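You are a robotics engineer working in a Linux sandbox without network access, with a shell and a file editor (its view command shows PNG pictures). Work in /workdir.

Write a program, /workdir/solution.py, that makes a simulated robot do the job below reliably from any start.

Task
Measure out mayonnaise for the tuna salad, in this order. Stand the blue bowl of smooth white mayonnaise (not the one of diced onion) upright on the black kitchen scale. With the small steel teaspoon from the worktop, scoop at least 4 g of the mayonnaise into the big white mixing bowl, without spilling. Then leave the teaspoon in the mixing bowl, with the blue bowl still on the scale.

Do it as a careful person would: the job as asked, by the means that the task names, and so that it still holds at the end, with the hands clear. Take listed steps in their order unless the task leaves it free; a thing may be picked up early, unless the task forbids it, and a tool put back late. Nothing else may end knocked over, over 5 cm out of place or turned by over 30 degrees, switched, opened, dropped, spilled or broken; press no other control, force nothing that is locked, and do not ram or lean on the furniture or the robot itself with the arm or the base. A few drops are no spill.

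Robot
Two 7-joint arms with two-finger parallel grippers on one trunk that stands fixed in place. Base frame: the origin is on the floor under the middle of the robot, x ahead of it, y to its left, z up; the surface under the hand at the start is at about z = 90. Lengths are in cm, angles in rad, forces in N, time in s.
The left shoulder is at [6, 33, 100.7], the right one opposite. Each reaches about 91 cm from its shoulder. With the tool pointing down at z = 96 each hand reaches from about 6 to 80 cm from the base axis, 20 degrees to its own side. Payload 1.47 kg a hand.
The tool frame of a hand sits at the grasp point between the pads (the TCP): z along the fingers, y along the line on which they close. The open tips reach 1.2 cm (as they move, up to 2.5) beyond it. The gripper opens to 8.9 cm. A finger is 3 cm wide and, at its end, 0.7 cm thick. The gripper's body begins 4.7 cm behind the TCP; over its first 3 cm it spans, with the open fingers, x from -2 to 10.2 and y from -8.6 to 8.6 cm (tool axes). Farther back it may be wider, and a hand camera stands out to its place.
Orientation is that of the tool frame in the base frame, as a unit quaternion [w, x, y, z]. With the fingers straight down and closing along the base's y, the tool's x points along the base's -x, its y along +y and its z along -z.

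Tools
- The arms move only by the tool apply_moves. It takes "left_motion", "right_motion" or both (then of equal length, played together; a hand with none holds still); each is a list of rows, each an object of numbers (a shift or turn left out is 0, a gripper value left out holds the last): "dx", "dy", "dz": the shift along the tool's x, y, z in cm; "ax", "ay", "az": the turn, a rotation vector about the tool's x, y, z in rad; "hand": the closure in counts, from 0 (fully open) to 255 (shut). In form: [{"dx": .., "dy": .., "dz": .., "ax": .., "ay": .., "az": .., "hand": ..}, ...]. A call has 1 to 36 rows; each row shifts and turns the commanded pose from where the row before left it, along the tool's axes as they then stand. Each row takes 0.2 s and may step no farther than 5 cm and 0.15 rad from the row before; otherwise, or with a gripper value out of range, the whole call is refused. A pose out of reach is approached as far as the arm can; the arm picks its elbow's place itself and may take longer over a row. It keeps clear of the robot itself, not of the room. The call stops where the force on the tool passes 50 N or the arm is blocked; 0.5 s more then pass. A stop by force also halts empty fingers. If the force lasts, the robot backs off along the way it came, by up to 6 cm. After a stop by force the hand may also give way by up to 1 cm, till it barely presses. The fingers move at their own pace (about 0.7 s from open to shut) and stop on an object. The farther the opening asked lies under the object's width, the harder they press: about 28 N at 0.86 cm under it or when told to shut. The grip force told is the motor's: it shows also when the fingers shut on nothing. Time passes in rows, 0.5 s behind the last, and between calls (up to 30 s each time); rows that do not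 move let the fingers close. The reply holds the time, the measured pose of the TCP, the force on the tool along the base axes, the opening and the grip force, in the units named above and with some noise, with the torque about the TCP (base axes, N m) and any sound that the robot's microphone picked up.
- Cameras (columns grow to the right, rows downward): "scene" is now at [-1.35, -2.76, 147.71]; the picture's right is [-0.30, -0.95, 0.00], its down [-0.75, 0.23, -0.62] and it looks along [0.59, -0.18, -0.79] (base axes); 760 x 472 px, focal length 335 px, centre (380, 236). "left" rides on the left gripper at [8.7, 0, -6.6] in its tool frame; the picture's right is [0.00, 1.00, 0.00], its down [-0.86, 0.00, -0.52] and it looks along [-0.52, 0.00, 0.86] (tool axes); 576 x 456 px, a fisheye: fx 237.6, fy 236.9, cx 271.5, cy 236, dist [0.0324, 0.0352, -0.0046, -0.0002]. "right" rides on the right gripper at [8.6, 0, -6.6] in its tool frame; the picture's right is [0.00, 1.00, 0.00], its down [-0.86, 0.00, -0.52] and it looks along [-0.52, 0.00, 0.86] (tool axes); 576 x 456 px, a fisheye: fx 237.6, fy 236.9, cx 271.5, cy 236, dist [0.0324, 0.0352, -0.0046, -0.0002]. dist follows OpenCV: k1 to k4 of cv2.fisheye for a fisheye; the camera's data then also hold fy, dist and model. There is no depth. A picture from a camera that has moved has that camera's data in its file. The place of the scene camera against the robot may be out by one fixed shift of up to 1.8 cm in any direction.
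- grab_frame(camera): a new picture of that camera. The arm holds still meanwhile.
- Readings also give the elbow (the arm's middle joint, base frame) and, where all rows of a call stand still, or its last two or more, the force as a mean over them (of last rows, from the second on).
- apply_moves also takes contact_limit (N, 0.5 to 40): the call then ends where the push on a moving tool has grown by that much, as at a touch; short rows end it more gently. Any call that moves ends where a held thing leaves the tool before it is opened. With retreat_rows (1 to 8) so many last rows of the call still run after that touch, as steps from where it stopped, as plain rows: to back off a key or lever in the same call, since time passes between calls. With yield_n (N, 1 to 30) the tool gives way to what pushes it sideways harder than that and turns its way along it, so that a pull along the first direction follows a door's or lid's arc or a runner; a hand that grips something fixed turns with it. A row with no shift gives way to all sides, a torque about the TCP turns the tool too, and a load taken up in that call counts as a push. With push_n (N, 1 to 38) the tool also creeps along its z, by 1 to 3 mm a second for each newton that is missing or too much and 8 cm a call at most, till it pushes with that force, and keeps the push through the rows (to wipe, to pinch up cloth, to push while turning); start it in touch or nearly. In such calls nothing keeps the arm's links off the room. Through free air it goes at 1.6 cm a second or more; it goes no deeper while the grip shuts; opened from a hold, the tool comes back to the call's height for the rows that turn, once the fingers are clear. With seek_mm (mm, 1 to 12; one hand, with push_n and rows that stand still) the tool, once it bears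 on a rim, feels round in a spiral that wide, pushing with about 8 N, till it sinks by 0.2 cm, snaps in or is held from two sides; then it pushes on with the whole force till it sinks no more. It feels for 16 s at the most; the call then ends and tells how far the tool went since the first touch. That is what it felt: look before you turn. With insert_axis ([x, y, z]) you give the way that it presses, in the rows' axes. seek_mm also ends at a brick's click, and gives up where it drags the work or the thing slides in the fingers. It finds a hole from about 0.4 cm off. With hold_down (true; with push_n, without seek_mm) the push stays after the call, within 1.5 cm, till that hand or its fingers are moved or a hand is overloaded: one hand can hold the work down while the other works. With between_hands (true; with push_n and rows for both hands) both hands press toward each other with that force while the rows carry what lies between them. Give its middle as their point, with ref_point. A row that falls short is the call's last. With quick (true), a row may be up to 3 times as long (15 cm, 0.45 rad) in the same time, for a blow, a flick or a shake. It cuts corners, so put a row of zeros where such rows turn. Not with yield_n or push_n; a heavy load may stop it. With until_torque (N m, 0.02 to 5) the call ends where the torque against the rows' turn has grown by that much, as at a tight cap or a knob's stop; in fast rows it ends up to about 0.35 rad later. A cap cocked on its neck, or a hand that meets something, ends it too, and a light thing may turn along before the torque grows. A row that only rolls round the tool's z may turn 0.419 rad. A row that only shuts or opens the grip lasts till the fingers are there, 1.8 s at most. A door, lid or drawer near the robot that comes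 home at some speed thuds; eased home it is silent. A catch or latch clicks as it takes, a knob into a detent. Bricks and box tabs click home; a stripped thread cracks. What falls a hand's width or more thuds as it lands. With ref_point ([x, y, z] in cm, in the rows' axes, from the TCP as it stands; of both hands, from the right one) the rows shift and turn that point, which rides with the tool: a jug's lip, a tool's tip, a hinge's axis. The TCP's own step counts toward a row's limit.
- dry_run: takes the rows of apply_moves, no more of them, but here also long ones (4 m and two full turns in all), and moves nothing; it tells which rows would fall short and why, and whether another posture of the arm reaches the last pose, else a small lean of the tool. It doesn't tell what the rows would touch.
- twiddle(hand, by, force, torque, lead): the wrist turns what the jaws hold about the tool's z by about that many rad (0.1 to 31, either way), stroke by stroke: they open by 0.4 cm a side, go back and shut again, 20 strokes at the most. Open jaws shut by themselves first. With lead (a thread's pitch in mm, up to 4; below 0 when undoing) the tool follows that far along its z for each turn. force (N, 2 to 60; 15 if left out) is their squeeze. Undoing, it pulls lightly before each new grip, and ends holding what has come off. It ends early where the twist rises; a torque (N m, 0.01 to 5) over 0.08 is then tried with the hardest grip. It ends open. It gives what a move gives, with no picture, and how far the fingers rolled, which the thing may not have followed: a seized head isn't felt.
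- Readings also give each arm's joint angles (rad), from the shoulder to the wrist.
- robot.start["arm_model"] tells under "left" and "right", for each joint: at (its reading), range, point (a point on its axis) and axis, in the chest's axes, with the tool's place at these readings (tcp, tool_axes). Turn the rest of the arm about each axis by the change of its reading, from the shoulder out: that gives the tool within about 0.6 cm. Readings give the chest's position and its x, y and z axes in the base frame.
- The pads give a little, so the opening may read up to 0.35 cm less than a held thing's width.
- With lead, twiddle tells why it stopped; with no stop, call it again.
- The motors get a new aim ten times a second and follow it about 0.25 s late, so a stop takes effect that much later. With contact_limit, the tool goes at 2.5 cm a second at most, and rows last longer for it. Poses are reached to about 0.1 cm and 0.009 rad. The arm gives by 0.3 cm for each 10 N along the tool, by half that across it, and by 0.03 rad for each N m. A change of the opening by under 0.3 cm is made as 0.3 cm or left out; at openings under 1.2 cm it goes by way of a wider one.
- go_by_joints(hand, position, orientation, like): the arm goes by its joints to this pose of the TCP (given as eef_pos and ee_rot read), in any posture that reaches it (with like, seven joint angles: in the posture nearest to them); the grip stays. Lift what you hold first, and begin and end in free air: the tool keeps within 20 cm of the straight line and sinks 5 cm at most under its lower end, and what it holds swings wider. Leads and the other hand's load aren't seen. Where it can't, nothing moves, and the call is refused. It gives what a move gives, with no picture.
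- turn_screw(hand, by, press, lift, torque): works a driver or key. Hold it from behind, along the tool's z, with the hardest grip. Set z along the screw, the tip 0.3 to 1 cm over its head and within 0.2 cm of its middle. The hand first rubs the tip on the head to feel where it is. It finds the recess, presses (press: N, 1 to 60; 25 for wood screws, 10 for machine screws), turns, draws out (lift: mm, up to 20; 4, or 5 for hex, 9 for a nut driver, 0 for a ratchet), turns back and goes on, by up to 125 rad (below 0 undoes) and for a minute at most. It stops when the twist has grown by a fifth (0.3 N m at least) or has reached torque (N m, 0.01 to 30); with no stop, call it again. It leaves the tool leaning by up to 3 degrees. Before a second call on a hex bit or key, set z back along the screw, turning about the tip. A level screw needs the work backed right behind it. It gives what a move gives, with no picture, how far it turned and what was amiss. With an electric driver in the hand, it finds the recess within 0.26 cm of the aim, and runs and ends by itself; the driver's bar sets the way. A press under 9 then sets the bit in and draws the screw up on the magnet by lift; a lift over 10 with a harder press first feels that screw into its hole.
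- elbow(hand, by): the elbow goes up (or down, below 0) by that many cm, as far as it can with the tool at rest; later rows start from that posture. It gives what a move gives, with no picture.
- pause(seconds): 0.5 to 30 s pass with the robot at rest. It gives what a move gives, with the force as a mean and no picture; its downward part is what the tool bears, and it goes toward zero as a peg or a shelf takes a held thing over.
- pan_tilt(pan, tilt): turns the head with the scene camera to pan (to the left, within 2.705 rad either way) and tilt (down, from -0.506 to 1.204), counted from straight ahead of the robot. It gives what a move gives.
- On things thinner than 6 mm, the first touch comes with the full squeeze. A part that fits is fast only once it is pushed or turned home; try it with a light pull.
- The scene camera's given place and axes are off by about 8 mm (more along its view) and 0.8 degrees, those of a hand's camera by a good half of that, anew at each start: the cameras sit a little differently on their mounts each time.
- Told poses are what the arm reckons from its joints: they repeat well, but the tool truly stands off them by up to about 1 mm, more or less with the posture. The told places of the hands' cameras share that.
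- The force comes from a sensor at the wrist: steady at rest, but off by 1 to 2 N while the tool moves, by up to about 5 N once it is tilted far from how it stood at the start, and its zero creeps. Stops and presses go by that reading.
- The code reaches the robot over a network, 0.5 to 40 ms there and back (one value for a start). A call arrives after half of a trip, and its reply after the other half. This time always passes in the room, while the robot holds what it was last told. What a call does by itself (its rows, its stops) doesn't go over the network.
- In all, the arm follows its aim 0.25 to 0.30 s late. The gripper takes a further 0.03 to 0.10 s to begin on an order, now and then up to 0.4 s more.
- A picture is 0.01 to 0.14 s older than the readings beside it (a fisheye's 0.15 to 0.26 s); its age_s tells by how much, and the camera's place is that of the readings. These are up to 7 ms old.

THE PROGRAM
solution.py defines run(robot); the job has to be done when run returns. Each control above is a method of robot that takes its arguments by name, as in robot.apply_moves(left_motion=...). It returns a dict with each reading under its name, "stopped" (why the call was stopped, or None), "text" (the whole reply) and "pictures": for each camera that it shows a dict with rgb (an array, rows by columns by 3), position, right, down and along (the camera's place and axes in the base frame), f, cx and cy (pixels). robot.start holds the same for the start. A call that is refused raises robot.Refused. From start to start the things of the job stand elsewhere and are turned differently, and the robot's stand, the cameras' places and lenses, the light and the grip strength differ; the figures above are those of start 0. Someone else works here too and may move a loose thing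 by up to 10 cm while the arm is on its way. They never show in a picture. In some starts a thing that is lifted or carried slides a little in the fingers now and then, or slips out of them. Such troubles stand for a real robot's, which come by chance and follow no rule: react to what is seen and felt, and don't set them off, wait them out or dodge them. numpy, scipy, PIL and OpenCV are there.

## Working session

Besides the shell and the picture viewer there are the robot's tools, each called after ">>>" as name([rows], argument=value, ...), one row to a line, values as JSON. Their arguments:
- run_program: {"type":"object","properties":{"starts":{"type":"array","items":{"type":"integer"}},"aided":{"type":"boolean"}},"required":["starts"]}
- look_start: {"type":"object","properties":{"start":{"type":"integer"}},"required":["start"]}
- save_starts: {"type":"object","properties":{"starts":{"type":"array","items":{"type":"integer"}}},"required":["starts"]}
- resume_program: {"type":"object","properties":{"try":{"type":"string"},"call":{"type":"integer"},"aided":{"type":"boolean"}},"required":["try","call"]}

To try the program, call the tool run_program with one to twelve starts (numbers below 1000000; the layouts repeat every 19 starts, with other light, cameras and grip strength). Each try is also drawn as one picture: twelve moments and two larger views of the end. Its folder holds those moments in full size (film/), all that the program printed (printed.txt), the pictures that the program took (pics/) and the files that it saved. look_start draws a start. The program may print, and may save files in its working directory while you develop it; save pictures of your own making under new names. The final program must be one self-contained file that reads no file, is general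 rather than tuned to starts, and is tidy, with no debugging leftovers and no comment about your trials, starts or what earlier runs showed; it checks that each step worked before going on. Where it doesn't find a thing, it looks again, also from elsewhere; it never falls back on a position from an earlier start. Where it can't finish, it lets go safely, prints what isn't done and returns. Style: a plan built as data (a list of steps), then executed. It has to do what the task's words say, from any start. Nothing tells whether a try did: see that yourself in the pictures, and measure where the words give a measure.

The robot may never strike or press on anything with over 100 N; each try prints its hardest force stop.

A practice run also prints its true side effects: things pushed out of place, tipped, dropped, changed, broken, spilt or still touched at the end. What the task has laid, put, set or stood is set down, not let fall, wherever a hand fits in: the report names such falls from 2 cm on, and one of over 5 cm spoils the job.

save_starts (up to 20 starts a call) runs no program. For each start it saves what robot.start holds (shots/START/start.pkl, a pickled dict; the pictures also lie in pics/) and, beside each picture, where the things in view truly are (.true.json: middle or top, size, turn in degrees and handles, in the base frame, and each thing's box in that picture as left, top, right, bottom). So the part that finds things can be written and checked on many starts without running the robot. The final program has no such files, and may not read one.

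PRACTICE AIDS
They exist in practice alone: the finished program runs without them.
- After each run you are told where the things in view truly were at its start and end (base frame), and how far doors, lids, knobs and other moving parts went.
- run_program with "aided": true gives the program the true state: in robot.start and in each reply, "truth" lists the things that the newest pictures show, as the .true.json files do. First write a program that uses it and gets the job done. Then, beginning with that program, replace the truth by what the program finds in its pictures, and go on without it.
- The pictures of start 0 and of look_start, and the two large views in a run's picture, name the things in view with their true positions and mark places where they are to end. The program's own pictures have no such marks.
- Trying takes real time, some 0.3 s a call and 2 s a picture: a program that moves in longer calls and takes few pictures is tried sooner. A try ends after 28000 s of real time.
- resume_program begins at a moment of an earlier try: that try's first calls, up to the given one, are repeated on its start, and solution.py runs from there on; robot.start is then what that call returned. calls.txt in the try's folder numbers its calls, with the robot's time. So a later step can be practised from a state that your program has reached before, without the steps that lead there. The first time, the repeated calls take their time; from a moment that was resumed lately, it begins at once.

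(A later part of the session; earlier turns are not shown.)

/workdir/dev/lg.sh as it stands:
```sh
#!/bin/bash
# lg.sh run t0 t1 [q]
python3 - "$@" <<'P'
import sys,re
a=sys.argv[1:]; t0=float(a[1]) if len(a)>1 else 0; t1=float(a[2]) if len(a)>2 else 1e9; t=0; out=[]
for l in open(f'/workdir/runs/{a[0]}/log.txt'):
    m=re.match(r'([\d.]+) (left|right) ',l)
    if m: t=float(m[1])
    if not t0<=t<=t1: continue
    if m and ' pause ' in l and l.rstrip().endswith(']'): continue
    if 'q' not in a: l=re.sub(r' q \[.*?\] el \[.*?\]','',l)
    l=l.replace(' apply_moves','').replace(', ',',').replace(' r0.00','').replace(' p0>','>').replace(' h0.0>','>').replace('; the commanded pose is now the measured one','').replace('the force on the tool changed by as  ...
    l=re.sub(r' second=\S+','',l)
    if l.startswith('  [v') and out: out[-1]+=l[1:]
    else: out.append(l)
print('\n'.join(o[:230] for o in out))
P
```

View /workdir/runs/012_start0/film.png

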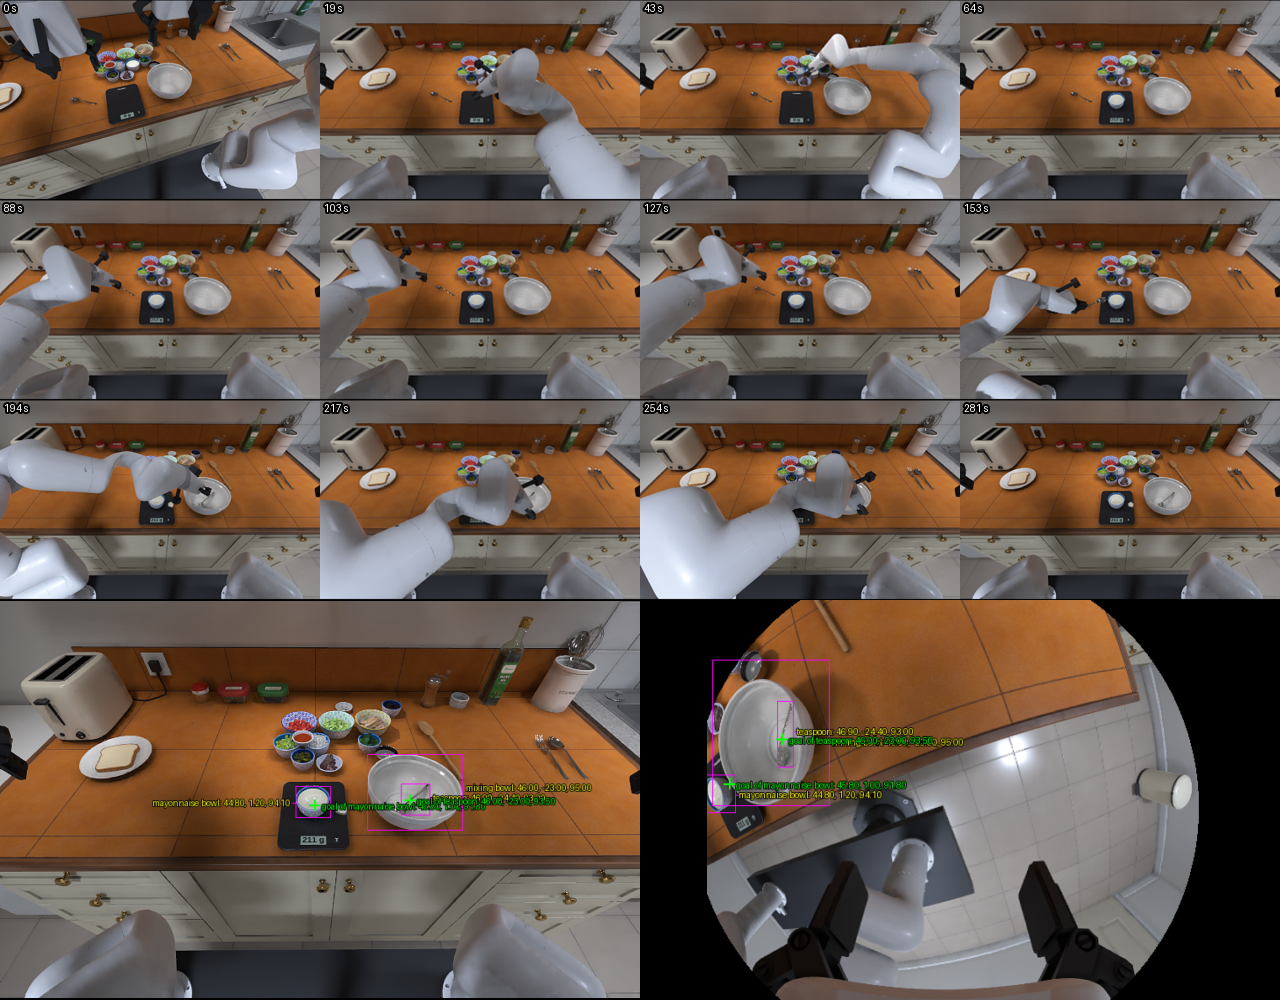

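```bash
cd /workdir; dev/lg.sh 012_start0 60 260 | cut -c1-190
```

```text
60.2 R[39.59,-2.61,113.04] F [-0.1,0.1,0.3] w 8.88
64.2 right go_by_joints [24.91,-49.96,120.0] F [0.1,-0.2,0.0] w 8.88
65.0 L[28.01,48.01,119.99] F [0.0,0.0,-0.2] w 8.88
67.5 L[47.03,23.17,105.58] F [0.1,0.2,-0.2] w 8.88 [v010_left]
70.0 L[44.9,32.02,105.64] F [0.0,-0.4,-0.4] w 8.88 [v011_left]
72.7 L[41.08,16.38,105.63] F [0.1,0.0,-0.1] w 8.88 [v012_left]
find spoon <[50.91,20.72,90.92] h61.3> like=0.414 next=0.107 rank=0.000 pitch=0.388 z=90.920
77.8 L[41.1,16.43,105.62] F [0.1,0.1,-0.2] w 2.57
81.2 L[48.78,16.64,96.38] F [-0.2,-0.4,-0.1] w 2.57 [v013_left]
refit None match=0.018
TROUBLE the teaspoon is no longer where it was
83.8 L[48.77,16.61,96.41] F [0.1,-0.4,0.0] w 8.88
85.2 L[48.75,16.66,105.02] F [0.1,-0.5,0.1] w 8.88
88.0 L[45.68,22.12,105.56] F [-0.2,-0.2,-0.2] w 8.88 [v014_left]
90.5 L[43.82,30.86,105.59] F [0.0,-0.2,-0.1] w 8.88 [v015_left]
93.2 L[39.81,15.52,105.58] F [-0.1,0.1,-0.4] w 8.88 [v016_left]
find spoon <[56.29,19.25,89.99] h59.0 p5> like=0.276 next=0.049 rank=0.000 pitch=4.797 z=89.990
TROUBLE the fingers cannot get at the teaspoon
97.6 L[39.82,15.52,105.59] F [0.1,0.0,-0.3] w 8.88
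99.2 L[51.16,20.72,105.59] F [0.0,0.0,-0.1] w 8.88 [v017_left]
101.7 L[49.28,29.5,105.63] F [-0.1,-0.5,-0.2] w 8.88 [v018_left]
104.6 L[45.0,13.91,105.62] F [-0.1,0.0,-0.2] w 8.88 [v019_left]
find spoon <[56.24,19.44,90.44] h56.9 p-5> like=0.372 next=0.131 rank=0.000 pitch=-4.861 z=90.439
110.0 L[45.01,13.94,105.61] F [0.0,-0.2,-0.2] w 2.57
113.4 L[53.69,15.48,96.4] F [0.0,-0.4,0.0] w 2.57 [v020_left]
refit <[56.24,19.32,90.8] h58.5> match=0.448
pinch Pinch(along=-4.0,lean=45.0,flip=0.0) 0.65
116.7 L[53.81,15.27,92.95] F [0.0,-0.5,0.1] w 2.57 [v021_left]
refit <[56.36,19.28,90.8] h59.5> match=0.404
119.0 L[53.9,15.14,93.53] F [-0.3,-1.0,8.5] w 0.23
120.4 L[53.89,15.13,93.49] F [-0.1,-0.6,0.0] w 2.67
TROUBLE the fingers missed the teaspoon
121.9 L[53.89,15.13,93.49] F [0.1,-0.5,0.1] w 8.84
123.5 L[53.87,15.28,104.42] F [-0.1,-0.7,0.0] w 8.84
126.3 L[51.3,20.65,105.55] F [-0.2,-0.3,-0.2] w 8.84 [v022_left]
128.8 L[49.26,29.6,105.66] F [0.0,-0.4,-0.2] w 8.84 [v023_left]
131.6 L[45.07,13.94,105.64] F [-0.1,-0.2,-0.1] w 8.84 [v024_left]
find spoon <[55.68,19.52,90.69] h63.5 p-4> like=0.428 next=0.123 rank=0.000 pitch=-3.946 z=90.691
136.5 L[45.09,13.98,105.65] F [-0.2,-0.2,-0.1] w 2.64
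140.1 L[53.62,15.24,96.37] F [-0.1,-0.7,0.2] w 2.64 [v025_left]
refit <[55.84,19.56,90.8] h64.2> match=0.422
pinch Pinch(along=-4.0,lean=45.0,flip=0.0) 0.65
143.4 L[53.77,15.31,92.88] F [0.2,-0.5,0.2] w 2.64 [v026_left]
refit <[55.76,19.4,90.8] h64.8> match=0.387
145.8 L[53.77,15.3,92.89] F [0.1,-0.5,0.1] w 0.82
147.0 L[53.74,15.29,95.89] F [0.1,-0.4,-0.4] w 0.82 [v027_left]
   hold [0.1,0.0,0.0,-0.1,-0.06] 0.41 0.37 [4.75,0.02,8.32] 45.21
152.8 L[36.64,16.05,101.54] F [0.2,0.2,-0.3] w 0.82 [v028_left]
   hold [-0.05,1.2,0.3,-0.05,-0.18] 0.38 0.12 [4.55,0.15,8.44] 46.41
spot blue bowl <[44.35,1.59,96.5]> score=0.174 grain=0.007 bright=186.168 blue=0.239 edge=0.106
155.8 L[40.15,9.76,101.54] F [0.0,0.4,-0.4] w 0.82 [v029_left]
   hold [-0.0,0.0,-0.6,0.05,0.0] 0.45 0.38 [4.58,0.24,8.41] 46.41
spot scale <[43.25,1.45,91.8]> score=0.614 edge=1.160
weight 212 best3=0.982 gap3=0.309
159.1 L[42.42,5.93,108.55] F [0.1,-0.2,0.0] w 0.82 [v030_left]
   hold [0.25,0.0,0.6,-0.1,0.06] 0.37 0.18 [4.68,0.09,8.66] 46.41
spot blue bowl <[44.6,1.3,96.5]> score=0.152 grain=0.021 bright=182.964 blue=0.212 edge=0.105
167.7 L[40.39,9.43,100.88] F [-0.1,0.0,-0.4] w 0.23
170.9 L[40.28,9.76,101.55] F [0.2,0.3,0.0] w 0.23 [v031_left]
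   hold [-0.0,6.0,-0.3,-0.05,0.06] 0.19 0.06 [3.92,0.08,9.25] 52.41
spot scale <[43.85,1.45,91.8]> score=0.612 edge=1.210
weight 212 best3=0.968 gap3=0.294
175.6 L[38.27,-11.82,104.98] F [-0.1,0.5,-0.4] w 0.23 [v032_left]
   hold [0.15,-0.8,2.1,0.0,-0.06] 0.18 0.07 [4.88,-0.18,8.68] 45.58
spot mixing bowl <[45.7,-22.85,100.0]> score=0.772 edge=2.719
tipping 2.3 0 1
183.2 L[42.95,-17.15,107.17] F [0.0,0.2,-0.6] w 0.23
190.1 L[43.02,-17.17,107.2] F [0.1,0.2,-0.2] w 0.23
192.5 L[43.04,-17.15,107.33] F [0.0,0.2,0.0] w 0.0 stopped in row 10 (left hand): the held thing left the tool
193.8 L[43.03,-17.14,107.36] F [0.1,0.2,-0.2] w 8.88
TROUBLE the teaspoon slipped out of the fingers
TROUBLE the teaspoon has to be picked up again
195.1 L[43.07,-17.1,113.0] F [0.3,0.1,-0.2] w 8.88
198.7 left go_by_joints [27.94,48.02,120.03] F [0.1,0.0,0.1] w 8.88
202.3 R[39.9,-2.17,105.61] F [-0.3,0.0,0.5] w 8.88 [v033_right]
spot scale <[43.3,1.2,91.8]> score=0.601 edge=1.178
spot blue bowl <[44.52,1.23,96.5]> score=0.153 grain=0.028 bright=177.735 blue=0.219 edge=0.107
204.9 R[40.02,-2.23,113.01] F [-0.2,0.2,0.4] w 8.88
206.7 right go_by_joints [24.96,-50.06,119.96] F [-0.1,0.1,0.1] w 8.88
207.5 L[27.96,48.03,119.96] F [0.0,-0.4,0.1] w 8.88
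211.7 L[41.8,-15.16,105.86] F [0.0,0.3,0.1] w 8.88 [v034_left]
214.2 L[45.85,-6.86,105.61] F [0.0,0.1,-0.2] w 8.88 [v035_left]
217.1 L[32.59,-16.78,105.61] F [0.0,0.2,-0.1] w 8.88 [v036_left]
find spoon <[46.5,-23.99,93.05] h125.4 p-17> like=0.219 next=0.187 rank=1.000 pitch=-17.112 z=93.054
TROUBLE there is no room to turn the teaspoon
221.4 L[32.61,-16.76,105.6] F [0.2,0.3,-0.1] w 8.88
222.8 L[43.44,-19.64,105.64] F [0.0,0.0,0.0] w 8.88 [v037_left]
225.3 L[47.73,-11.34,105.61] F [-0.1,-0.1,0.1] w 8.88 [v038_left]
228.1 L[34.22,-21.01,105.62] F [0.1,0.1,-0.2] w 8.88 [v039_left]
find spoon <[46.69,-24.15,92.77] h130.3 p-12> like=0.337 next=0.133 rank=1.000 pitch=-11.937 z=92.767
TROUBLE there is no room to turn the teaspoon
232.3 L[34.22,-21.01,105.62] F [0.2,0.3,0.1] w 8.88
233.7 L[43.61,-19.86,105.56] F [0.1,0.1,0.2] w 8.88 [v040_left]
236.4 L[47.91,-11.52,105.68] F [0.1,0.1,0.1] w 8.88 [v041_left]
239.2 L[34.32,-21.28,105.61] F [0.3,0.2,0.0] w 8.88 [v042_left]
find spoon <[46.72,-24.2,92.65] h130.1 p-11> like=0.260 next=0.151 rank=2.000 pitch=-10.661 z=92.652
TROUBLE there is no room to turn the teaspoon
243.9 L[34.36,-21.25,105.6] F [0.2,0.1,0.0] w 8.88
245.3 L[43.65,-19.8,105.57] F [0.0,0.1,0.0] w 8.88 [v043_left]
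247.8 L[48.0,-11.61,105.61] F [0.1,-0.2,-0.2] w 8.88 [v044_left]
250.7 L[34.4,-21.31,105.63] F [0.3,0.3,0.0] w 8.88 [v045_left]
find spoon <[46.7,-24.16,92.76] h130.4 p-12> like=0.303 next=0.131 rank=3.000 pitch=-12.365 z=92.757
TROUBLE there is no room to turn the teaspoon
255.3 L[34.43,-21.28,105.63] F [0.2,0.2,0.2] w 8.88
256.7 L[43.6,-19.76,105.59] F [0.3,0.1,0.2] w 8.88 [v046_left]
259.1 L[47.94,-11.55,105.64] F [0.1,0.1,0.1] w 8.88
```

```bash
cd /workdir && cat dev/show.py dev/inhand.py; python3 dev/show.py 012_start0 3 1 21 26 30 31 32 33
```

```text
# show.py rundir cols scale n1 n2 ... [m]  -> tmp/m.png ; m = tint mask
import sys
args=sys.argv[1:]
exec(open('/workdir/dev/env.py').read())
d,cols,sc=args[0],int(args[1]),float(args[2]); m='m' in args
ims=[]
for n in args[3:]:
    if n=='m': continue
    f=glob.glob(f'/workdir/runs/{d}/v{int(n):03d}_*.pkl')[0]; v=loadv(f); im=v.rgb.copy()
    if m: im[...,0]+=(1-v.seen)*70
    im=np.clip(cv2.resize(im,None,fx=sc,fy=sc,interpolation=cv2.INTER_AREA if sc<1 else cv2.INTER_CUBIC),0,255).astype(np.uint8)
    cv2.putText(im,n,(3,15),0,0.5,(0,255,0),1); ims.append(im)
tile(ims,cols)
import sys
args=sys.argv[1:]
exec(open('/workdir/dev/env.py').read())
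ims=[]
for d in args:
    for f in sorted(glob.glob(f'/workdir/runs/{d}/v*_left.pkl')):
        v=loadv(f)
        if 0.3<v.opening<1.2:
            im=np.ascontiguousarray(v.rgb[110:380,232:312]).astype(np.uint8); im=cv2.resize(im,None,fx=1.3,fy=1.3)
            cv2.putText(im,d.split('start')[1]+':'+f[-12:-9],(3,12),0,0.4,(0,255,0),1); im[35,::4]=(0,255,0); ims.append(im)
tile(ims,13)
```

View /workdir/tmp/m.png

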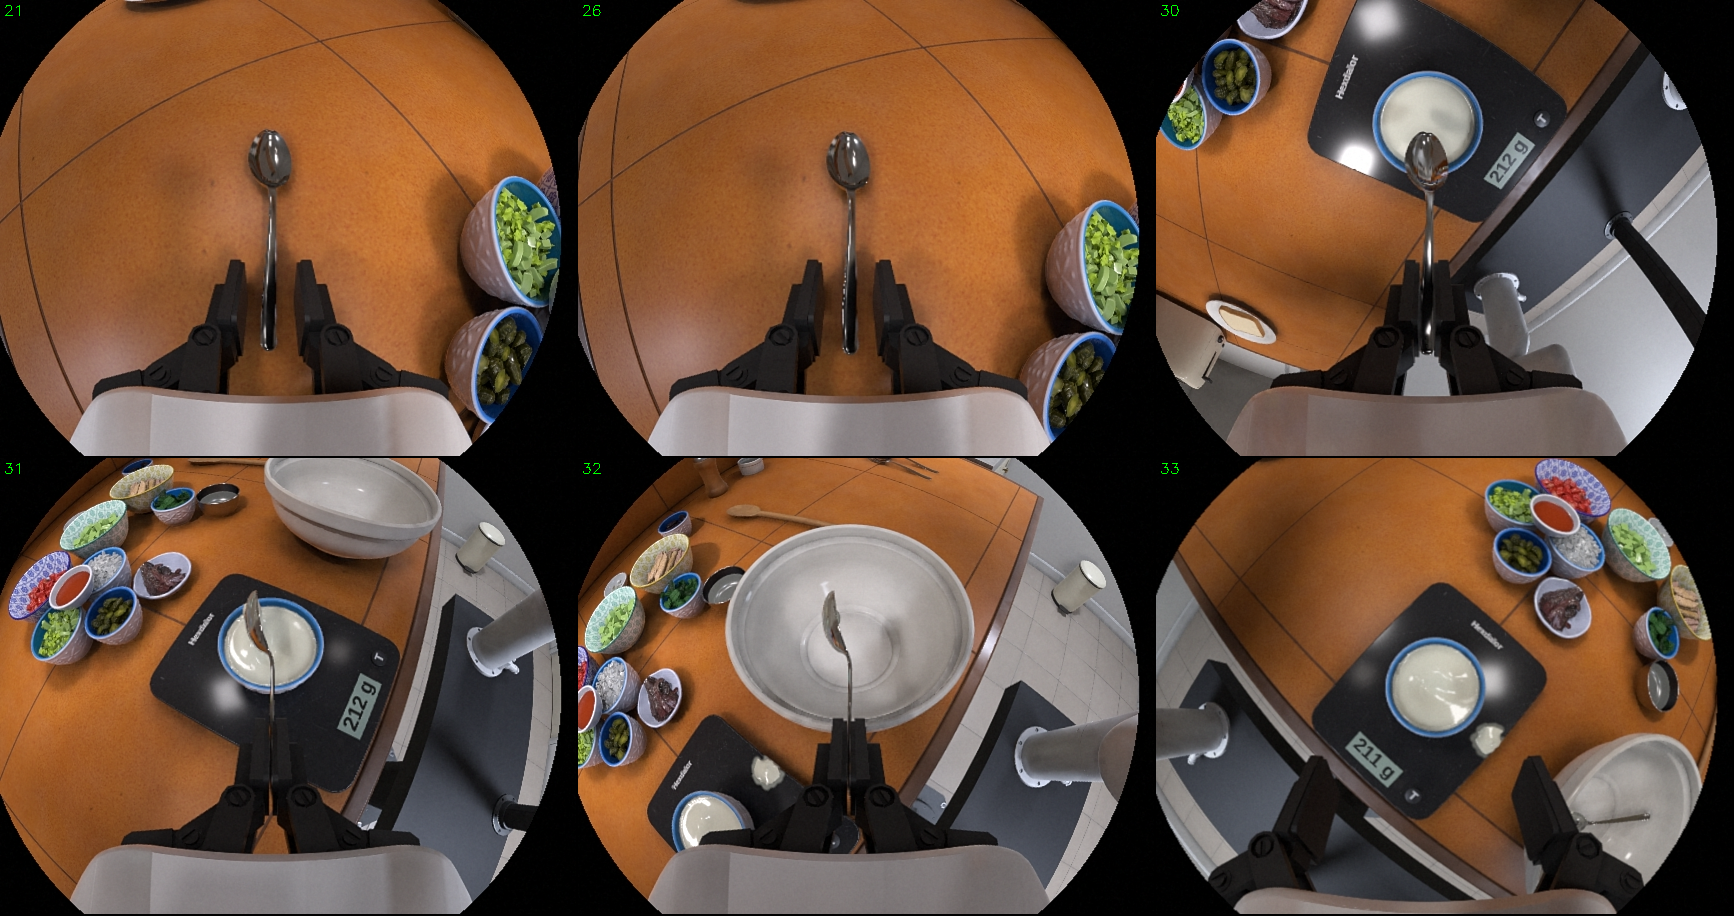

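```bash
cd /workdir; dev/lg.sh 012_start6 75 330 | cut -c1-170 | grep -v "^ *dish"
```

```text
76.2 L[22.17,22.93,105.67] F [0.3,0.2,-0.1] w 2.59
80.1 L[33.07,28.53,95.99] F [-0.1,0.0,-0.4] w 2.59 [v014_left]
refit <[32.1,27.47,90.8] h-138.3> match=0.463
pinch Pinch(along=-1.5,lean=0.0,flip=0) 1.01
83.3 L[33.3,28.53,92.58] F [0.1,-0.1,0.1] w 2.59 [v015_left]
refit <[32.06,27.51,90.8] h-138.0> match=0.573
85.5 L[33.32,28.52,92.62] F [0.0,-0.2,0.1] w 0.81
86.8 L[39.38,28.0,94.37] F [-0.1,-0.4,-0.3] w 0.0 stopped in row 5 (left hand): the held thing left the tool
88.1 L[39.42,27.98,94.4] F [-0.3,-0.3,0.0] w 8.88
TROUBLE the teaspoon slipped out of the fingers
88.8 L[39.41,27.98,94.4] F [-0.2,-0.1,0.0] w 8.88
90.3 L[39.33,27.96,104.97] F [-0.1,-0.1,-0.3] w 8.88
94.4 L[32.94,28.02,105.58] F [0.1,-0.2,-0.3] w 8.88 [v016_left]
96.8 L[30.25,36.04,105.62] F [0.1,-0.4,-0.3] w 8.88 [v017_left]
99.5 L[27.62,21.31,105.59] F [0.3,0.1,-0.1] w 8.88 [v018_left]
find spoon <[33.39,27.5,90.64] h-138.7 p-0> like=0.205 next=0.095 rank=0.000 pitch=-0.138 z=90.636
turn spoon Pinch(along=-1.5,lean=0.0,flip=0) [50.39,26.0,92.2] [np.float64(-129.71188479027114),-25.0]
104.5 L[27.62,21.34,105.58] F [0.5,0.1,0.1] w 2.59
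108.6 L[34.45,28.53,96.04] F [0.2,-0.2,0.1] w 2.59 [v019_left]
refit <[33.55,27.5,90.8] h-139.0> match=0.479
pinch Pinch(along=-1.5,lean=0.0,flip=0) 1.01
111.8 L[34.72,28.48,92.6] F [0.0,-0.2,-0.2] w 2.59 [v020_left]
refit <[33.51,27.58,90.8] h-139.0> match=0.609
114.0 L[34.72,28.47,92.6] F [0.3,-0.1,-0.3] w 0.81
115.4 L[41.43,27.9,94.41] F [0.0,-0.2,-0.5] w 0.0 stopped in row 5 (left hand): the held thing left the tool
116.8 L[41.46,27.87,94.43] F [-0.2,-0.1,-0.3] w 8.88
TROUBLE the teaspoon slipped out of the fingers
117.5 L[41.46,27.87,94.43] F [-0.2,-0.4,-0.3] w 8.88
119.0 L[41.39,27.87,104.97] F [0.1,-0.1,-0.5] w 8.88
123.1 L[35.04,27.95,105.54] F [0.1,-0.4,-0.2] w 8.88 [v021_left]
125.5 L[32.19,36.04,105.67] F [-0.2,-0.6,-0.6] w 8.88 [v022_left]
128.2 L[29.74,21.19,105.59] F [0.0,-0.2,-0.5] w 8.88 [v023_left]
find spoon <[35.1,27.69,90.41] h-140.5 p2> like=0.274 next=0.104 rank=0.000 pitch=2.359 z=90.411
turn spoon Pinch(along=-1.5,lean=0.0,flip=0) [50.6,26.69,92.2] [np.float64(-132.49332710666073),-25.0]
133.3 L[29.74,21.2,105.6] F [0.1,-0.2,-0.4] w 2.59
137.6 L[36.29,28.59,96.01] F [-0.1,-0.3,0.0] w 2.59 [v024_left]
refit <[35.3,27.65,90.8] h-141.2> match=0.411
pinch Pinch(along=-1.5,lean=0.0,flip=0) 1.01
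140.6 L[36.42,28.67,92.57] F [-0.1,-0.4,-0.2] w 2.59 [v025_left]
refit <[35.34,27.69,90.8] h-141.5> match=0.412
142.8 L[36.43,28.65,92.6] F [-0.1,-0.3,0.0] w 0.78
145.2 L[51.68,27.62,93.9] F [-0.1,-0.6,-0.4] w 0.0 stopped in row 10 (left hand): the held thing left the tool
146.5 L[51.66,27.6,93.92] F [0.0,-0.3,-0.6] w 8.88
TROUBLE the teaspoon slipped out of the fingers
147.2 L[51.66,27.6,93.92] F [-0.5,-0.2,-0.6] w 8.88
148.7 L[51.65,27.63,104.99] F [-0.3,-0.5,-0.8] w 8.88
152.8 L[45.39,27.45,105.61] F [0.2,-0.5,-0.4] w 8.88 [v026_left]
155.2 L[42.33,35.82,105.65] F [-0.1,-0.5,-0.5] w 8.88 [v027_left]
157.7 L[40.16,20.12,105.58] F [0.3,-0.1,-0.4] w 8.88 [v028_left]
find spoon <[46.36,26.72,90.74] h-136.5> like=0.410 next=0.110 rank=0.000 pitch=0.146 z=90.739
turn spoon Pinch(along=-1.5,lean=0.0,flip=0) [50.36,25.72,92.2] [np.float64(-127.23019479084081),-25.0]
162.7 L[40.18,20.17,105.58] F [0.0,-0.3,-0.4] w 2.59
166.8 L[47.42,27.75,96.06] F [-0.2,-0.6,-0.5] w 2.59 [v029_left]
refit <[46.44,26.72,90.8] h-136.2> match=0.502
pinch Pinch(along=-1.5,lean=0.0,flip=0) 1.01
170.0 L[47.56,27.75,92.54] F [0.1,-0.4,-0.3] w 2.59 [v030_left]
refit <[46.48,26.8,90.8] h-136.2> match=0.572
172.0 L[47.55,27.73,92.56] F [-0.1,-0.5,-0.4] w 0.81
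173.5 L[51.39,26.69,93.96] F [-0.4,-0.7,-0.6] w 0.81
177.2 L[49.24,26.66,93.98] F [0.0,-0.5,-0.6] w 0.81
178.8 L[49.17,26.61,92.57] F [-0.2,-0.6,-0.5] w 0.81
179.7 L[49.16,26.6,92.57] F [0.0,-0.2,-0.4] w 2.63
181.0 L[49.3,26.63,96.63] F [0.0,-0.6,-0.4] w 2.63
182.1 L[49.24,26.59,96.62] F [0.0,-0.5,-0.5] w 8.88
183.4 L[49.22,26.66,104.94] F [-0.1,-0.6,-0.5] w 8.88
185.3 L[45.05,26.52,105.58] F [0.1,-0.5,-0.5] w 8.88 [v031_left]
187.7 L[42.22,35.09,105.64] F [-0.2,-1.1,-0.6] w 8.88 [v032_left]
190.2 L[39.66,19.5,105.68] F [0.0,-0.5,-0.5] w 8.88 [v033_left]
find spoon <[50.69,25.71,90.5] h-33.9 p1> like=0.498 next=0.084 rank=0.000 pitch=1.283 z=90.496
195.1 L[39.67,19.55,105.67] F [0.1,-0.6,-0.2] w 2.55
196.9 L[46.77,28.37,96.36] F [0.0,-0.7,-0.4] w 2.59 [v034_left]
refit <[50.53,25.75,90.8] h-34.6> match=0.590
pinch Pinch(along=-4.0,lean=45.0,flip=0.0) 0.65
199.8 L[46.6,28.34,92.85] F [0.0,-0.6,-0.1] w 2.59 [v035_left]
refit <[50.49,25.75,90.8] h-34.2> match=0.537
202.0 L[46.63,28.36,92.9] F [0.4,-0.6,0.0] w 0.85
203.1 L[46.61,28.44,95.89] F [0.3,-0.3,-0.8] w 0.85 [v036_left]
   hold [-0.0,-0.6,-0.3,-0.05,0.0] 0.54 0.48 [4.86,-0.06,8.23] 44.53
207.4 L[31.71,20.85,101.52] F [0.3,-0.4,-0.2] w 0.85 [v037_left]
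   hold [-0.0,0.6,0.0,0.0,-0.03] 0.48 0.47 [4.8,-0.03,8.29] 45.13
spot blue bowl <[40.05,6.8,96.5]> score=0.187 grain=0.008 bright=194.103 blue=0.246 edge=0.128
210.3 L[35.37,14.74,101.51] F [0.0,-0.2,-0.5] w 0.85 [v038_left]
   hold [-0.0,0.0,0.0,0.0,0.0] 0.55 0.55 [4.8,-0.03,8.29] 45.13
spot scale <[38.65,6.55,91.8] h0.4> score=0.650 edge=1.217
weight 212 best3=0.986 gap3=0.295
213.6 L[37.71,10.86,108.52] F [-0.6,-0.8,-0.6] w 0.85 [v039_left]
   hold [0.05,-1.2,-0.3,0.0,0.09] 0.57 0.38 [4.97,-0.07,8.2] 43.93
spot blue bowl <[40.15,6.54,96.5]> score=0.162 grain=0.021 bright=192.980 blue=0.214 edge=0.141
221.8 L[35.62,14.11,100.74] F [0.4,-0.6,-0.5] w 0.85
225.0 L[35.39,14.55,101.51] F [0.3,-0.6,-0.6] w 0.85 [v040_left]
   hold [0.15,2.0,0.6,0.0,-0.06] 0.55 0.49 [4.85,-0.11,8.52] 45.93
spot scale <[39.25,6.55,91.8]> score=0.648 edge=1.259
weight 204 best3=0.979 gap3=0.188
230.1 L[32.22,-13.16,104.95] F [0.3,-0.3,-0.4] w 0.85 [v041_left]
   hold [-0.2,-1.2,-0.6,0.05,0.03] 0.63 0.5 [4.88,-0.04,8.22] 44.73
spot mixing bowl <[38.8,-24.8,100.0]> score=0.744 edge=2.417
tipping 2.3 0 1
237.7 L[36.97,-18.96,107.01] F [0.1,-0.5,-0.7] w 0.85
244.1 L[36.88,-19.01,107.07] F [0.3,-0.4,-0.5] w 0.85
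247.1 L[36.87,-19.02,107.08] F [0.3,-0.4,-0.4] w 0.85 [v042_left]
   hold [0.15,-1.4,0.3,0.05,-0.24] 0.5 0.14 [5.17,0.15,8.14] 43.33
254.7 L[29.87,-15.66,104.78] F [-0.3,-0.2,-0.6] w 0.85 [v043_left]
   hold [-0.2,5.4,-1.5,0.0,0.24] 0.49 0.05 [4.43,0.13,8.55] 48.72
spot mixing bowl <[38.85,-24.75,100.0]> score=0.785 edge=2.575
dollop 0.0
260.9 L[31.63,21.0,101.24] F [0.2,-0.4,-0.5] w 0.85 [v044_left]
   hold [0.05,4.6,0.9,0.0,-0.03] 0.43 0.24 [3.92,0.03,9.01] 53.33
spot blue bowl <[40.08,6.8,96.5]> score=0.174 grain=0.024 bright=187.346 blue=0.237 edge=0.122
263.8 L[35.17,15.06,101.21] F [0.1,-0.5,-0.6] w 0.85 [v045_left]
   hold [-0.0,-2.0,0.0,0.0,0.03] 0.52 0.45 [4.16,-0.0,8.83] 51.33
spot scale <[39.2,6.55,91.8]> score=0.577 edge=1.213
weight 204 best3=0.976 gap3=0.183
267.2 L[37.62,11.06,108.64] F [-0.3,-0.2,-0.8] w 0.85 [v046_left]
   hold [-0.0,0.0,0.3,-0.05,-0.03] 0.47 0.45 [4.12,-0.02,8.86] 51.33
spot blue bowl <[40.15,6.55,96.5]> score=0.147 grain=0.033 bright=169.484 blue=0.222 edge=0.140
275.5 L[35.48,14.49,100.59] F [0.2,-0.6,-0.4] w 0.85
278.6 L[35.33,14.7,101.35] F [0.4,-0.3,-0.7] w 0.85 [v047_left]
   hold [-0.15,0.8,-0.9,0.0,0.09] 0.56 0.4 [3.94,0.03,8.82] 52.13
spot scale <[39.2,6.45,91.8]> score=0.611 edge=1.248
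weight 204 best3=0.969 gap3=0.177
284.0 L[32.23,-13.14,104.81] F [0.4,-0.3,-0.4] w 0.85 [v048_left]
   hold [-0.25,2.8,1.2,0.0,-0.06] 0.58 0.27 [3.45,-0.09,8.85] 54.93
spot mixing bowl <[38.8,-24.75,100.0]> score=0.768 edge=2.334
tipping 2.3 0 1
291.5 L[37.09,-19.02,107.09] F [-0.1,-0.3,-0.1] w 0.85
297.9 L[37.07,-19.01,107.06] F [0.3,-0.1,-0.4] w 0.85
300.8 L[37.06,-18.95,107.08] F [0.3,-0.2,-0.4] w 0.85 [v049_left]
   hold [0.1,4.0,-1.5,0.0,-0.12] 0.54 0.14 [3.01,0.24,9.23] 58.92
308.5 L[29.95,-15.68,104.65] F [0.2,-0.2,-0.3] w 0.78 [v050_left]
   hold [-0.8,6.6,0.3,-0.05,0.15] 0.54 0.06 [1.78,0.03,8.95] 65.53
spot mixing bowl <[38.85,-24.8,100.0]> score=0.814 edge=2.522
dollop 11.18
311.0 L[32.58,-13.98,105.6] F [0.4,-0.3,-0.2] w 0.78 [v051_left]
   hold [-0.0,0.0,0.0,0.0,0.0] 0.66 0.66 [1.78,0.03,8.95] 65.53
spot mixing bowl <[38.85,-24.8,100.0]> score=0.765 edge=2.368
314.2 L[35.88,-20.74,100.16] F [-0.1,-0.2,-0.5] w 0.78 [v052_left]
   hold [-0.05,-0.6,0.3,0.0,-0.03] 0.47 0.45 [1.83,0.02,8.88] 64.93
316.1 L[35.91,-20.87,99.63] F [0.1,-0.3,-0.3] w 0.78
318.0 L[35.84,-20.82,97.5] F [0.5,-0.3,0.5] w 0.78
319.1 L[35.84,-20.82,97.5] F [0.2,-0.1,0.1] w 2.59
320.4 L[34.6,-18.7,100.55] F [-0.1,-0.4,-0.4] w 2.59
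321.4 L[34.57,-18.67,104.99] F [0.1,-0.3,-0.4] w 2.59
322.7 L[34.56,-18.68,104.98] F [-0.1,-0.2,-0.3] w 8.88
323.6 L[34.81,-18.75,105.66] F [0.0,-0.2,-0.3] w 8.88 [v053_left]
325.9 L[39.9,-11.01,105.65] F [0.2,-0.3,-0.2] w 8.88 [v054_left]
328.7 L[25.57,-19.09,105.62] F [0.1,-0.1,-0.2] w 8.88 [v055_left]
find spoon None like=0.182 next=0.158 rank=0.000 pitch=-15.962 z=93.163
```

```bash
cd /workdir && grep -n -A28 "^def empty_spoon" src_v1/i_scoop.py; for s in 11 1; do echo == $s; grep -E "hold|weight|dollop|tipping|find spoon|TROUBLE" runs/012_start$s/log.txt | cut -c1-150; done; python3 dev/inhand.py 012_start6 012_start11
```

```text
64:def empty_spoon(kitchen):
65-    arm, hold = kitchen.spoon_arm, kitchen.spoon_hold
66-    head = arm.tcp + arm.tool @ hold.head
67-    poses = tipping_poses(arm, hold, kitchen.things[MIXING_BOWL])
68-    arm.move((arm.tcp + (CARRY_HEIGHT - head[2]) * UP, arm.tool), poses[0], speed=10.0)
69-    kitchen.confirm(MIXING_BOWL, arm, 1.5)
70-    arm.move(*poses[1:], speed=10.0)
71-    arm.wait(3.0)
72-    up, down = ({axis: float(value) for axis, value in zip(("dx", "dy", "dz"), arm.tool.T @ UP * rise)} for rise in (7, -7))
73-    for _ in range(2):
74-        arm.play([up, down] * 4 + [{}] * 4, quick=True)
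75-    arm.look()
76-    arm.move(*poses[-2::-1], speed=10.0)
77-    arm.look()
78-    kitchen.spoon_loaded = False
79-    kitchen.spoonfuls += 1
80-
81-
82-def scoop_mayonnaise(kitchen):
83-    if not kitchen.spoon_arm.held:
84-        take_spoon(kitchen)
85-    if not kitchen.spoon_loaded:
86-        fill_spoon(kitchen)
87-    empty_spoon(kitchen)
88-
89-
90-def enough_scooped(kitchen):
91-    return not kitchen.spoon_loaded and kitchen.taken >= GRAMS_WANTED + GRAMS_SPARE
92-
== 11
find spoon <[40.3, 21.93, 90.53] h-7.5 p2> like=0.353 next=0.126 rank=0.000 pitch=1.524 z=90.527
find spoon <[50.83, 25.69, 90.45] h-32.7 p3> like=0.437 next=0.102 rank=0.000 pitch=2.755 z=90.454
   hold [0.05, 0.0, 0.0, 0.0, 0.0] 0.57 0.56 [4.82, -0.01, 8.27] 44.93
   hold [-0.05, 0.0, 0.3, 0.0, -0.06] 0.42 0.39 [4.78, 0.01, 8.23] 44.93
   hold [0.05, 0.6, 0.0, 0.0, 0.0] 0.59 0.55 [4.75, 0.01, 8.33] 45.53
weight 212 best3=0.983 gap3=0.299
   hold [0.1, -0.6, -0.6, -0.05, 0.03] 0.49 0.27 [4.85, 0.07, 8.38] 44.93
   hold [-0.1, 0.0, 0.3, 0.0, 0.0] 0.62 0.48 [4.78, 0.02, 8.3] 44.93
weight 212 best3=0.983 gap3=0.294
   hold [-0.0, 0.0, -0.6, 0.0, 0.09] 0.59 0.54 [4.78, 0.02, 8.3] 44.94
   hold [-0.0, 0.0, 0.0, -0.05, 0.03] 0.59 0.55 [4.75, -0.01, 8.34] 44.94
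tipping 2.3 0 1
   hold [0.15, -1.4, 0.0, 0.0, -0.06] 0.55 0.28 [5.01, 0.05, 8.3] 43.54
   hold [-0.15, 1.4, 0.0, 0.0, 0.06] 0.59 0.29 [4.75, -0.01, 8.34] 44.94
dollop 12.92
   hold [-0.05, -0.6, 0.6, 0.0, -0.12] 0.45 0.38 [4.78, 0.02, 8.24] 44.33
   hold [0.05, 1.2, 0.0, 0.05, -0.03] 0.59 0.54 [4.72, 0.05, 8.37] 45.53
weight 205 best3=0.986 gap3=0.181
   hold [0.1, -0.6, -0.6, 0.0, 0.06] 0.48 0.38 [4.85, 0.08, 8.37] 44.94
   hold [-0.15, -1.4, 0.3, 0.0, -0.03] 0.6 0.47 [4.9, 0.07, 8.12] 43.53
weight 205 best3=0.982 gap3=0.182
   hold [0.1, 1.4, -0.3, -0.05, 0.06] 0.57 0.4 [4.78, 0.05, 8.37] 44.94
tipping 2.3 0 1
   hold [0.1, -2.0, 0.6, 0.0, -0.12] 0.54 0.31 [5.08, 0.08, 8.23] 42.93
   hold [-0.2, 1.4, 0.0, 0.0, 0.06] 0.58 0.22 [4.78, 0.02, 8.24] 44.33
dollop 14.75
   hold [-0.0, 0.0, 0.0, 0.0, 0.03] 0.47 0.46 [4.78, -0.01, 8.24] 44.33
   hold [0.1, 1.4, 0.0, 0.0, -0.06] 0.55 0.4 [4.69, 0.05, 8.46] 45.73
weight 199 best3=0.978 gap3=0.205
   hold [0.05, -1.8, -0.9, -0.15, 0.09] 0.5 0.34 [4.83, 0.1, 8.41] 43.94
   hold [-0.05, 0.6, 1.2, 0.0, -0.12] 0.49 0.34 [4.72, 0.04, 8.44] 44.53
weight 199 best3=0.954 gap3=0.164
   hold [-0.0, 0.0, -0.6, 0.0, 0.06] 0.53 0.48 [4.72, 0.07, 8.44] 44.53
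tipping 2.3 0 1
   hold [0.15, -0.6, 0.0, 0.15, -0.03] 0.52 0.3 [5.0, 0.1, 8.38] 43.93
   hold [-0.25, 0.6, -0.6, 0.0, 0.12] 0.57 0.23 [4.76, 0.07, 8.26] 44.54
dollop 14.28
   hold [-0.0, 0.0, 0.0, 0.0, 0.0] 0.48 0.48 [4.76, 0.07, 8.26] 44.54
   hold [0.05, 1.2, 0.6, 0.0, -0.12] 0.57 0.48 [4.66, 0.1, 8.42] 45.73
weight 196 best3=0.981 gap3=0.165
   hold [0.1, -0.6, -0.6, 0.0, 0.12] 0.51 0.35 [4.8, 0.07, 8.43] 45.14
   hold [-0.15, -0.6, 0.3, 0.0, -0.03] 0.56 0.46 [4.76, 0.05, 8.26] 44.54
weight 194 best3=0.973 gap3=0.198
   hold [0.1, 0.0, 0.0, -0.1, 0.0] 0.51 0.51 [4.76, 0.05, 8.4] 44.54
tipping 2.3 0 1
   hold [0.15, 1.2, 0.0, 0.35, -0.09] 0.52 0.26 [4.98, 0.14, 8.39] 45.74
   hold [-0.15, 0.8, -0.6, -0.05, 0.18] 0.53 0.24 [4.75, 0.05, 8.4] 46.53
dollop 17.05
   hold [-0.1, -1.2, 0.9, -0.15, -0.15] 0.47 0.38 [4.7, 0.07, 8.31] 45.33
   hold [0.05, 0.6, 0.3, 0.0, 0.0] 0.57 0.56 [4.67, 0.02, 8.41] 45.93
weight 194 best3=0.983 gap3=0.207
   hold [0.1, -0.6, -0.9, -0.05, 0.12] 0.55 0.36 [4.77, 0.04, 8.45] 45.34
   hold [-0.15, -0.6, 0.0, 0.0, -0.06] 0.56 0.4 [4.73, 0.1, 8.28] 44.74
weight 189 best3=0.970 gap3=0.155
   hold [-0.0, 0.0, 0.0, 0.0, 0.0] 0.51 0.51 [4.73, 0.1, 8.28] 44.74
tipping 2.3 0 1
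   hold [0.3, 0.0, 0.0, 0.2, -0.03] 0.52 0.34 [5.09, 0.13, 8.35] 44.74
   hold [-0.25, 1.4, 0.0, 0.0, 0.03] 0.52 0.25 [4.76, 0.1, 8.32] 46.14
dollop 17.62
   hold [-0.05, 0.0, 0.0, 0.0, 0.0] 0.49 0.49 [4.72, 0.1, 8.29] 46.14
   hold [-0.0, -1.8, 0.0, -0.1, 0.0] 0.43 0.42 [4.85, 0.1, 8.17] 44.34
find spoon <[45.57, -14.16, 92.45] h-51.8 p-9> like=0.327 next=0.151 rank=0.000 pitch=-8.733 z=92.448
== 1
TROUBLE the blue bowl slipped out of the fingers
TROUBLE the blue bowl is no longer where it was
TROUBLE the blue bowl is no longer where it was
find spoon <[39.07, 29.69, 90.65] h-64.6 p2> like=0.325 next=0.088 rank=0.000 pitch=2.462 z=90.652
   hold [-0.0, 0.0, 0.3, 0.0, -0.03] 0.44 0.41 [4.81, 0.01, 8.24] 45.15
   hold [-0.0, 0.0, 0.0, 0.0, 0.0] 0.44 0.44 [4.81, 0.01, 8.24] 45.15
   hold [-0.0, 0.0, 0.0, 0.1, 0.0] 0.47 0.47 [4.88, 0.01, 8.17] 45.15
weight 212 best3=0.971 gap3=0.275
   hold [0.1, 2.0, -0.6, -0.1, -0.09] 0.4 0.21 [4.66, 0.19, 8.52] 47.15
   hold [-0.15, -1.4, -0.6, 0.0, 0.09] 0.54 0.4 [4.71, 0.19, 8.26] 45.75
weight 203 best3=0.989 gap3=0.188
   hold [-0.15, 6.0, -0.6, -0.1, 0.06] 0.36 0.16 [3.85, 0.22, 8.78] 51.75
tipping 2.3 0 1
   hold [-0.05, 0.0, 0.6, -0.05, 0.03] 0.48 0.27 [3.78, 0.1, 8.77] 51.75
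   hold [-0.95, 1.4, -0.9, 0.0, -0.03] 0.4 0.05 [3.04, 0.24, 8.13] 53.14
dollop 12.04
   hold [-0.05, 0.0, 0.6, 0.0, -0.09] 0.47 0.41 [3.01, 0.25, 8.09] 53.15
   hold [0.05, -0.6, 0.6, -0.05, -0.06] 0.39 0.33 [3.07, 0.23, 8.12] 52.55
find spoon None like=0.112 next=0.080 rank=1.000 pitch=6.817 z=90.129
find spoon None like=0.021 next=0.000 rank=0.000 pitch=54.382 z=89.115
find spoon None like=0.038 next=0.016 rank=2.000 pitch=10.209 z=89.385
find spoon None like=0.041 next=0.000 rank=0.000 pitch=31.230 z=91.153
find spoon None like=0.138 next=0.116 rank=0.000 pitch=19.018 z=89.535
find spoon None like=0.177 next=0.132 rank=0.000 pitch=-9.273 z=94.342
find spoon None like=0.137 next=0.129 rank=4.000 pitch=16.680 z=89.555
find spoon <[72.88, 6.45, 95.44] h93.4 p-13> like=0.244 next=0.177 rank=3.000 pitch=-13.114 z=95.444
find spoon <[73.15, 15.16, 94.51] h-102.0 p32> like=0.285 next=0.179 rank=3.000 pitch=31.546 z=94.511
find spoon None like=0.161 next=0.142 rank=2.000 pitch=-10.109 z=93.060
find spoon None like=0.109 next=0.107 rank=2.000 pitch=33.084 z=91.139
TROUBLE the teaspoon was not found
```

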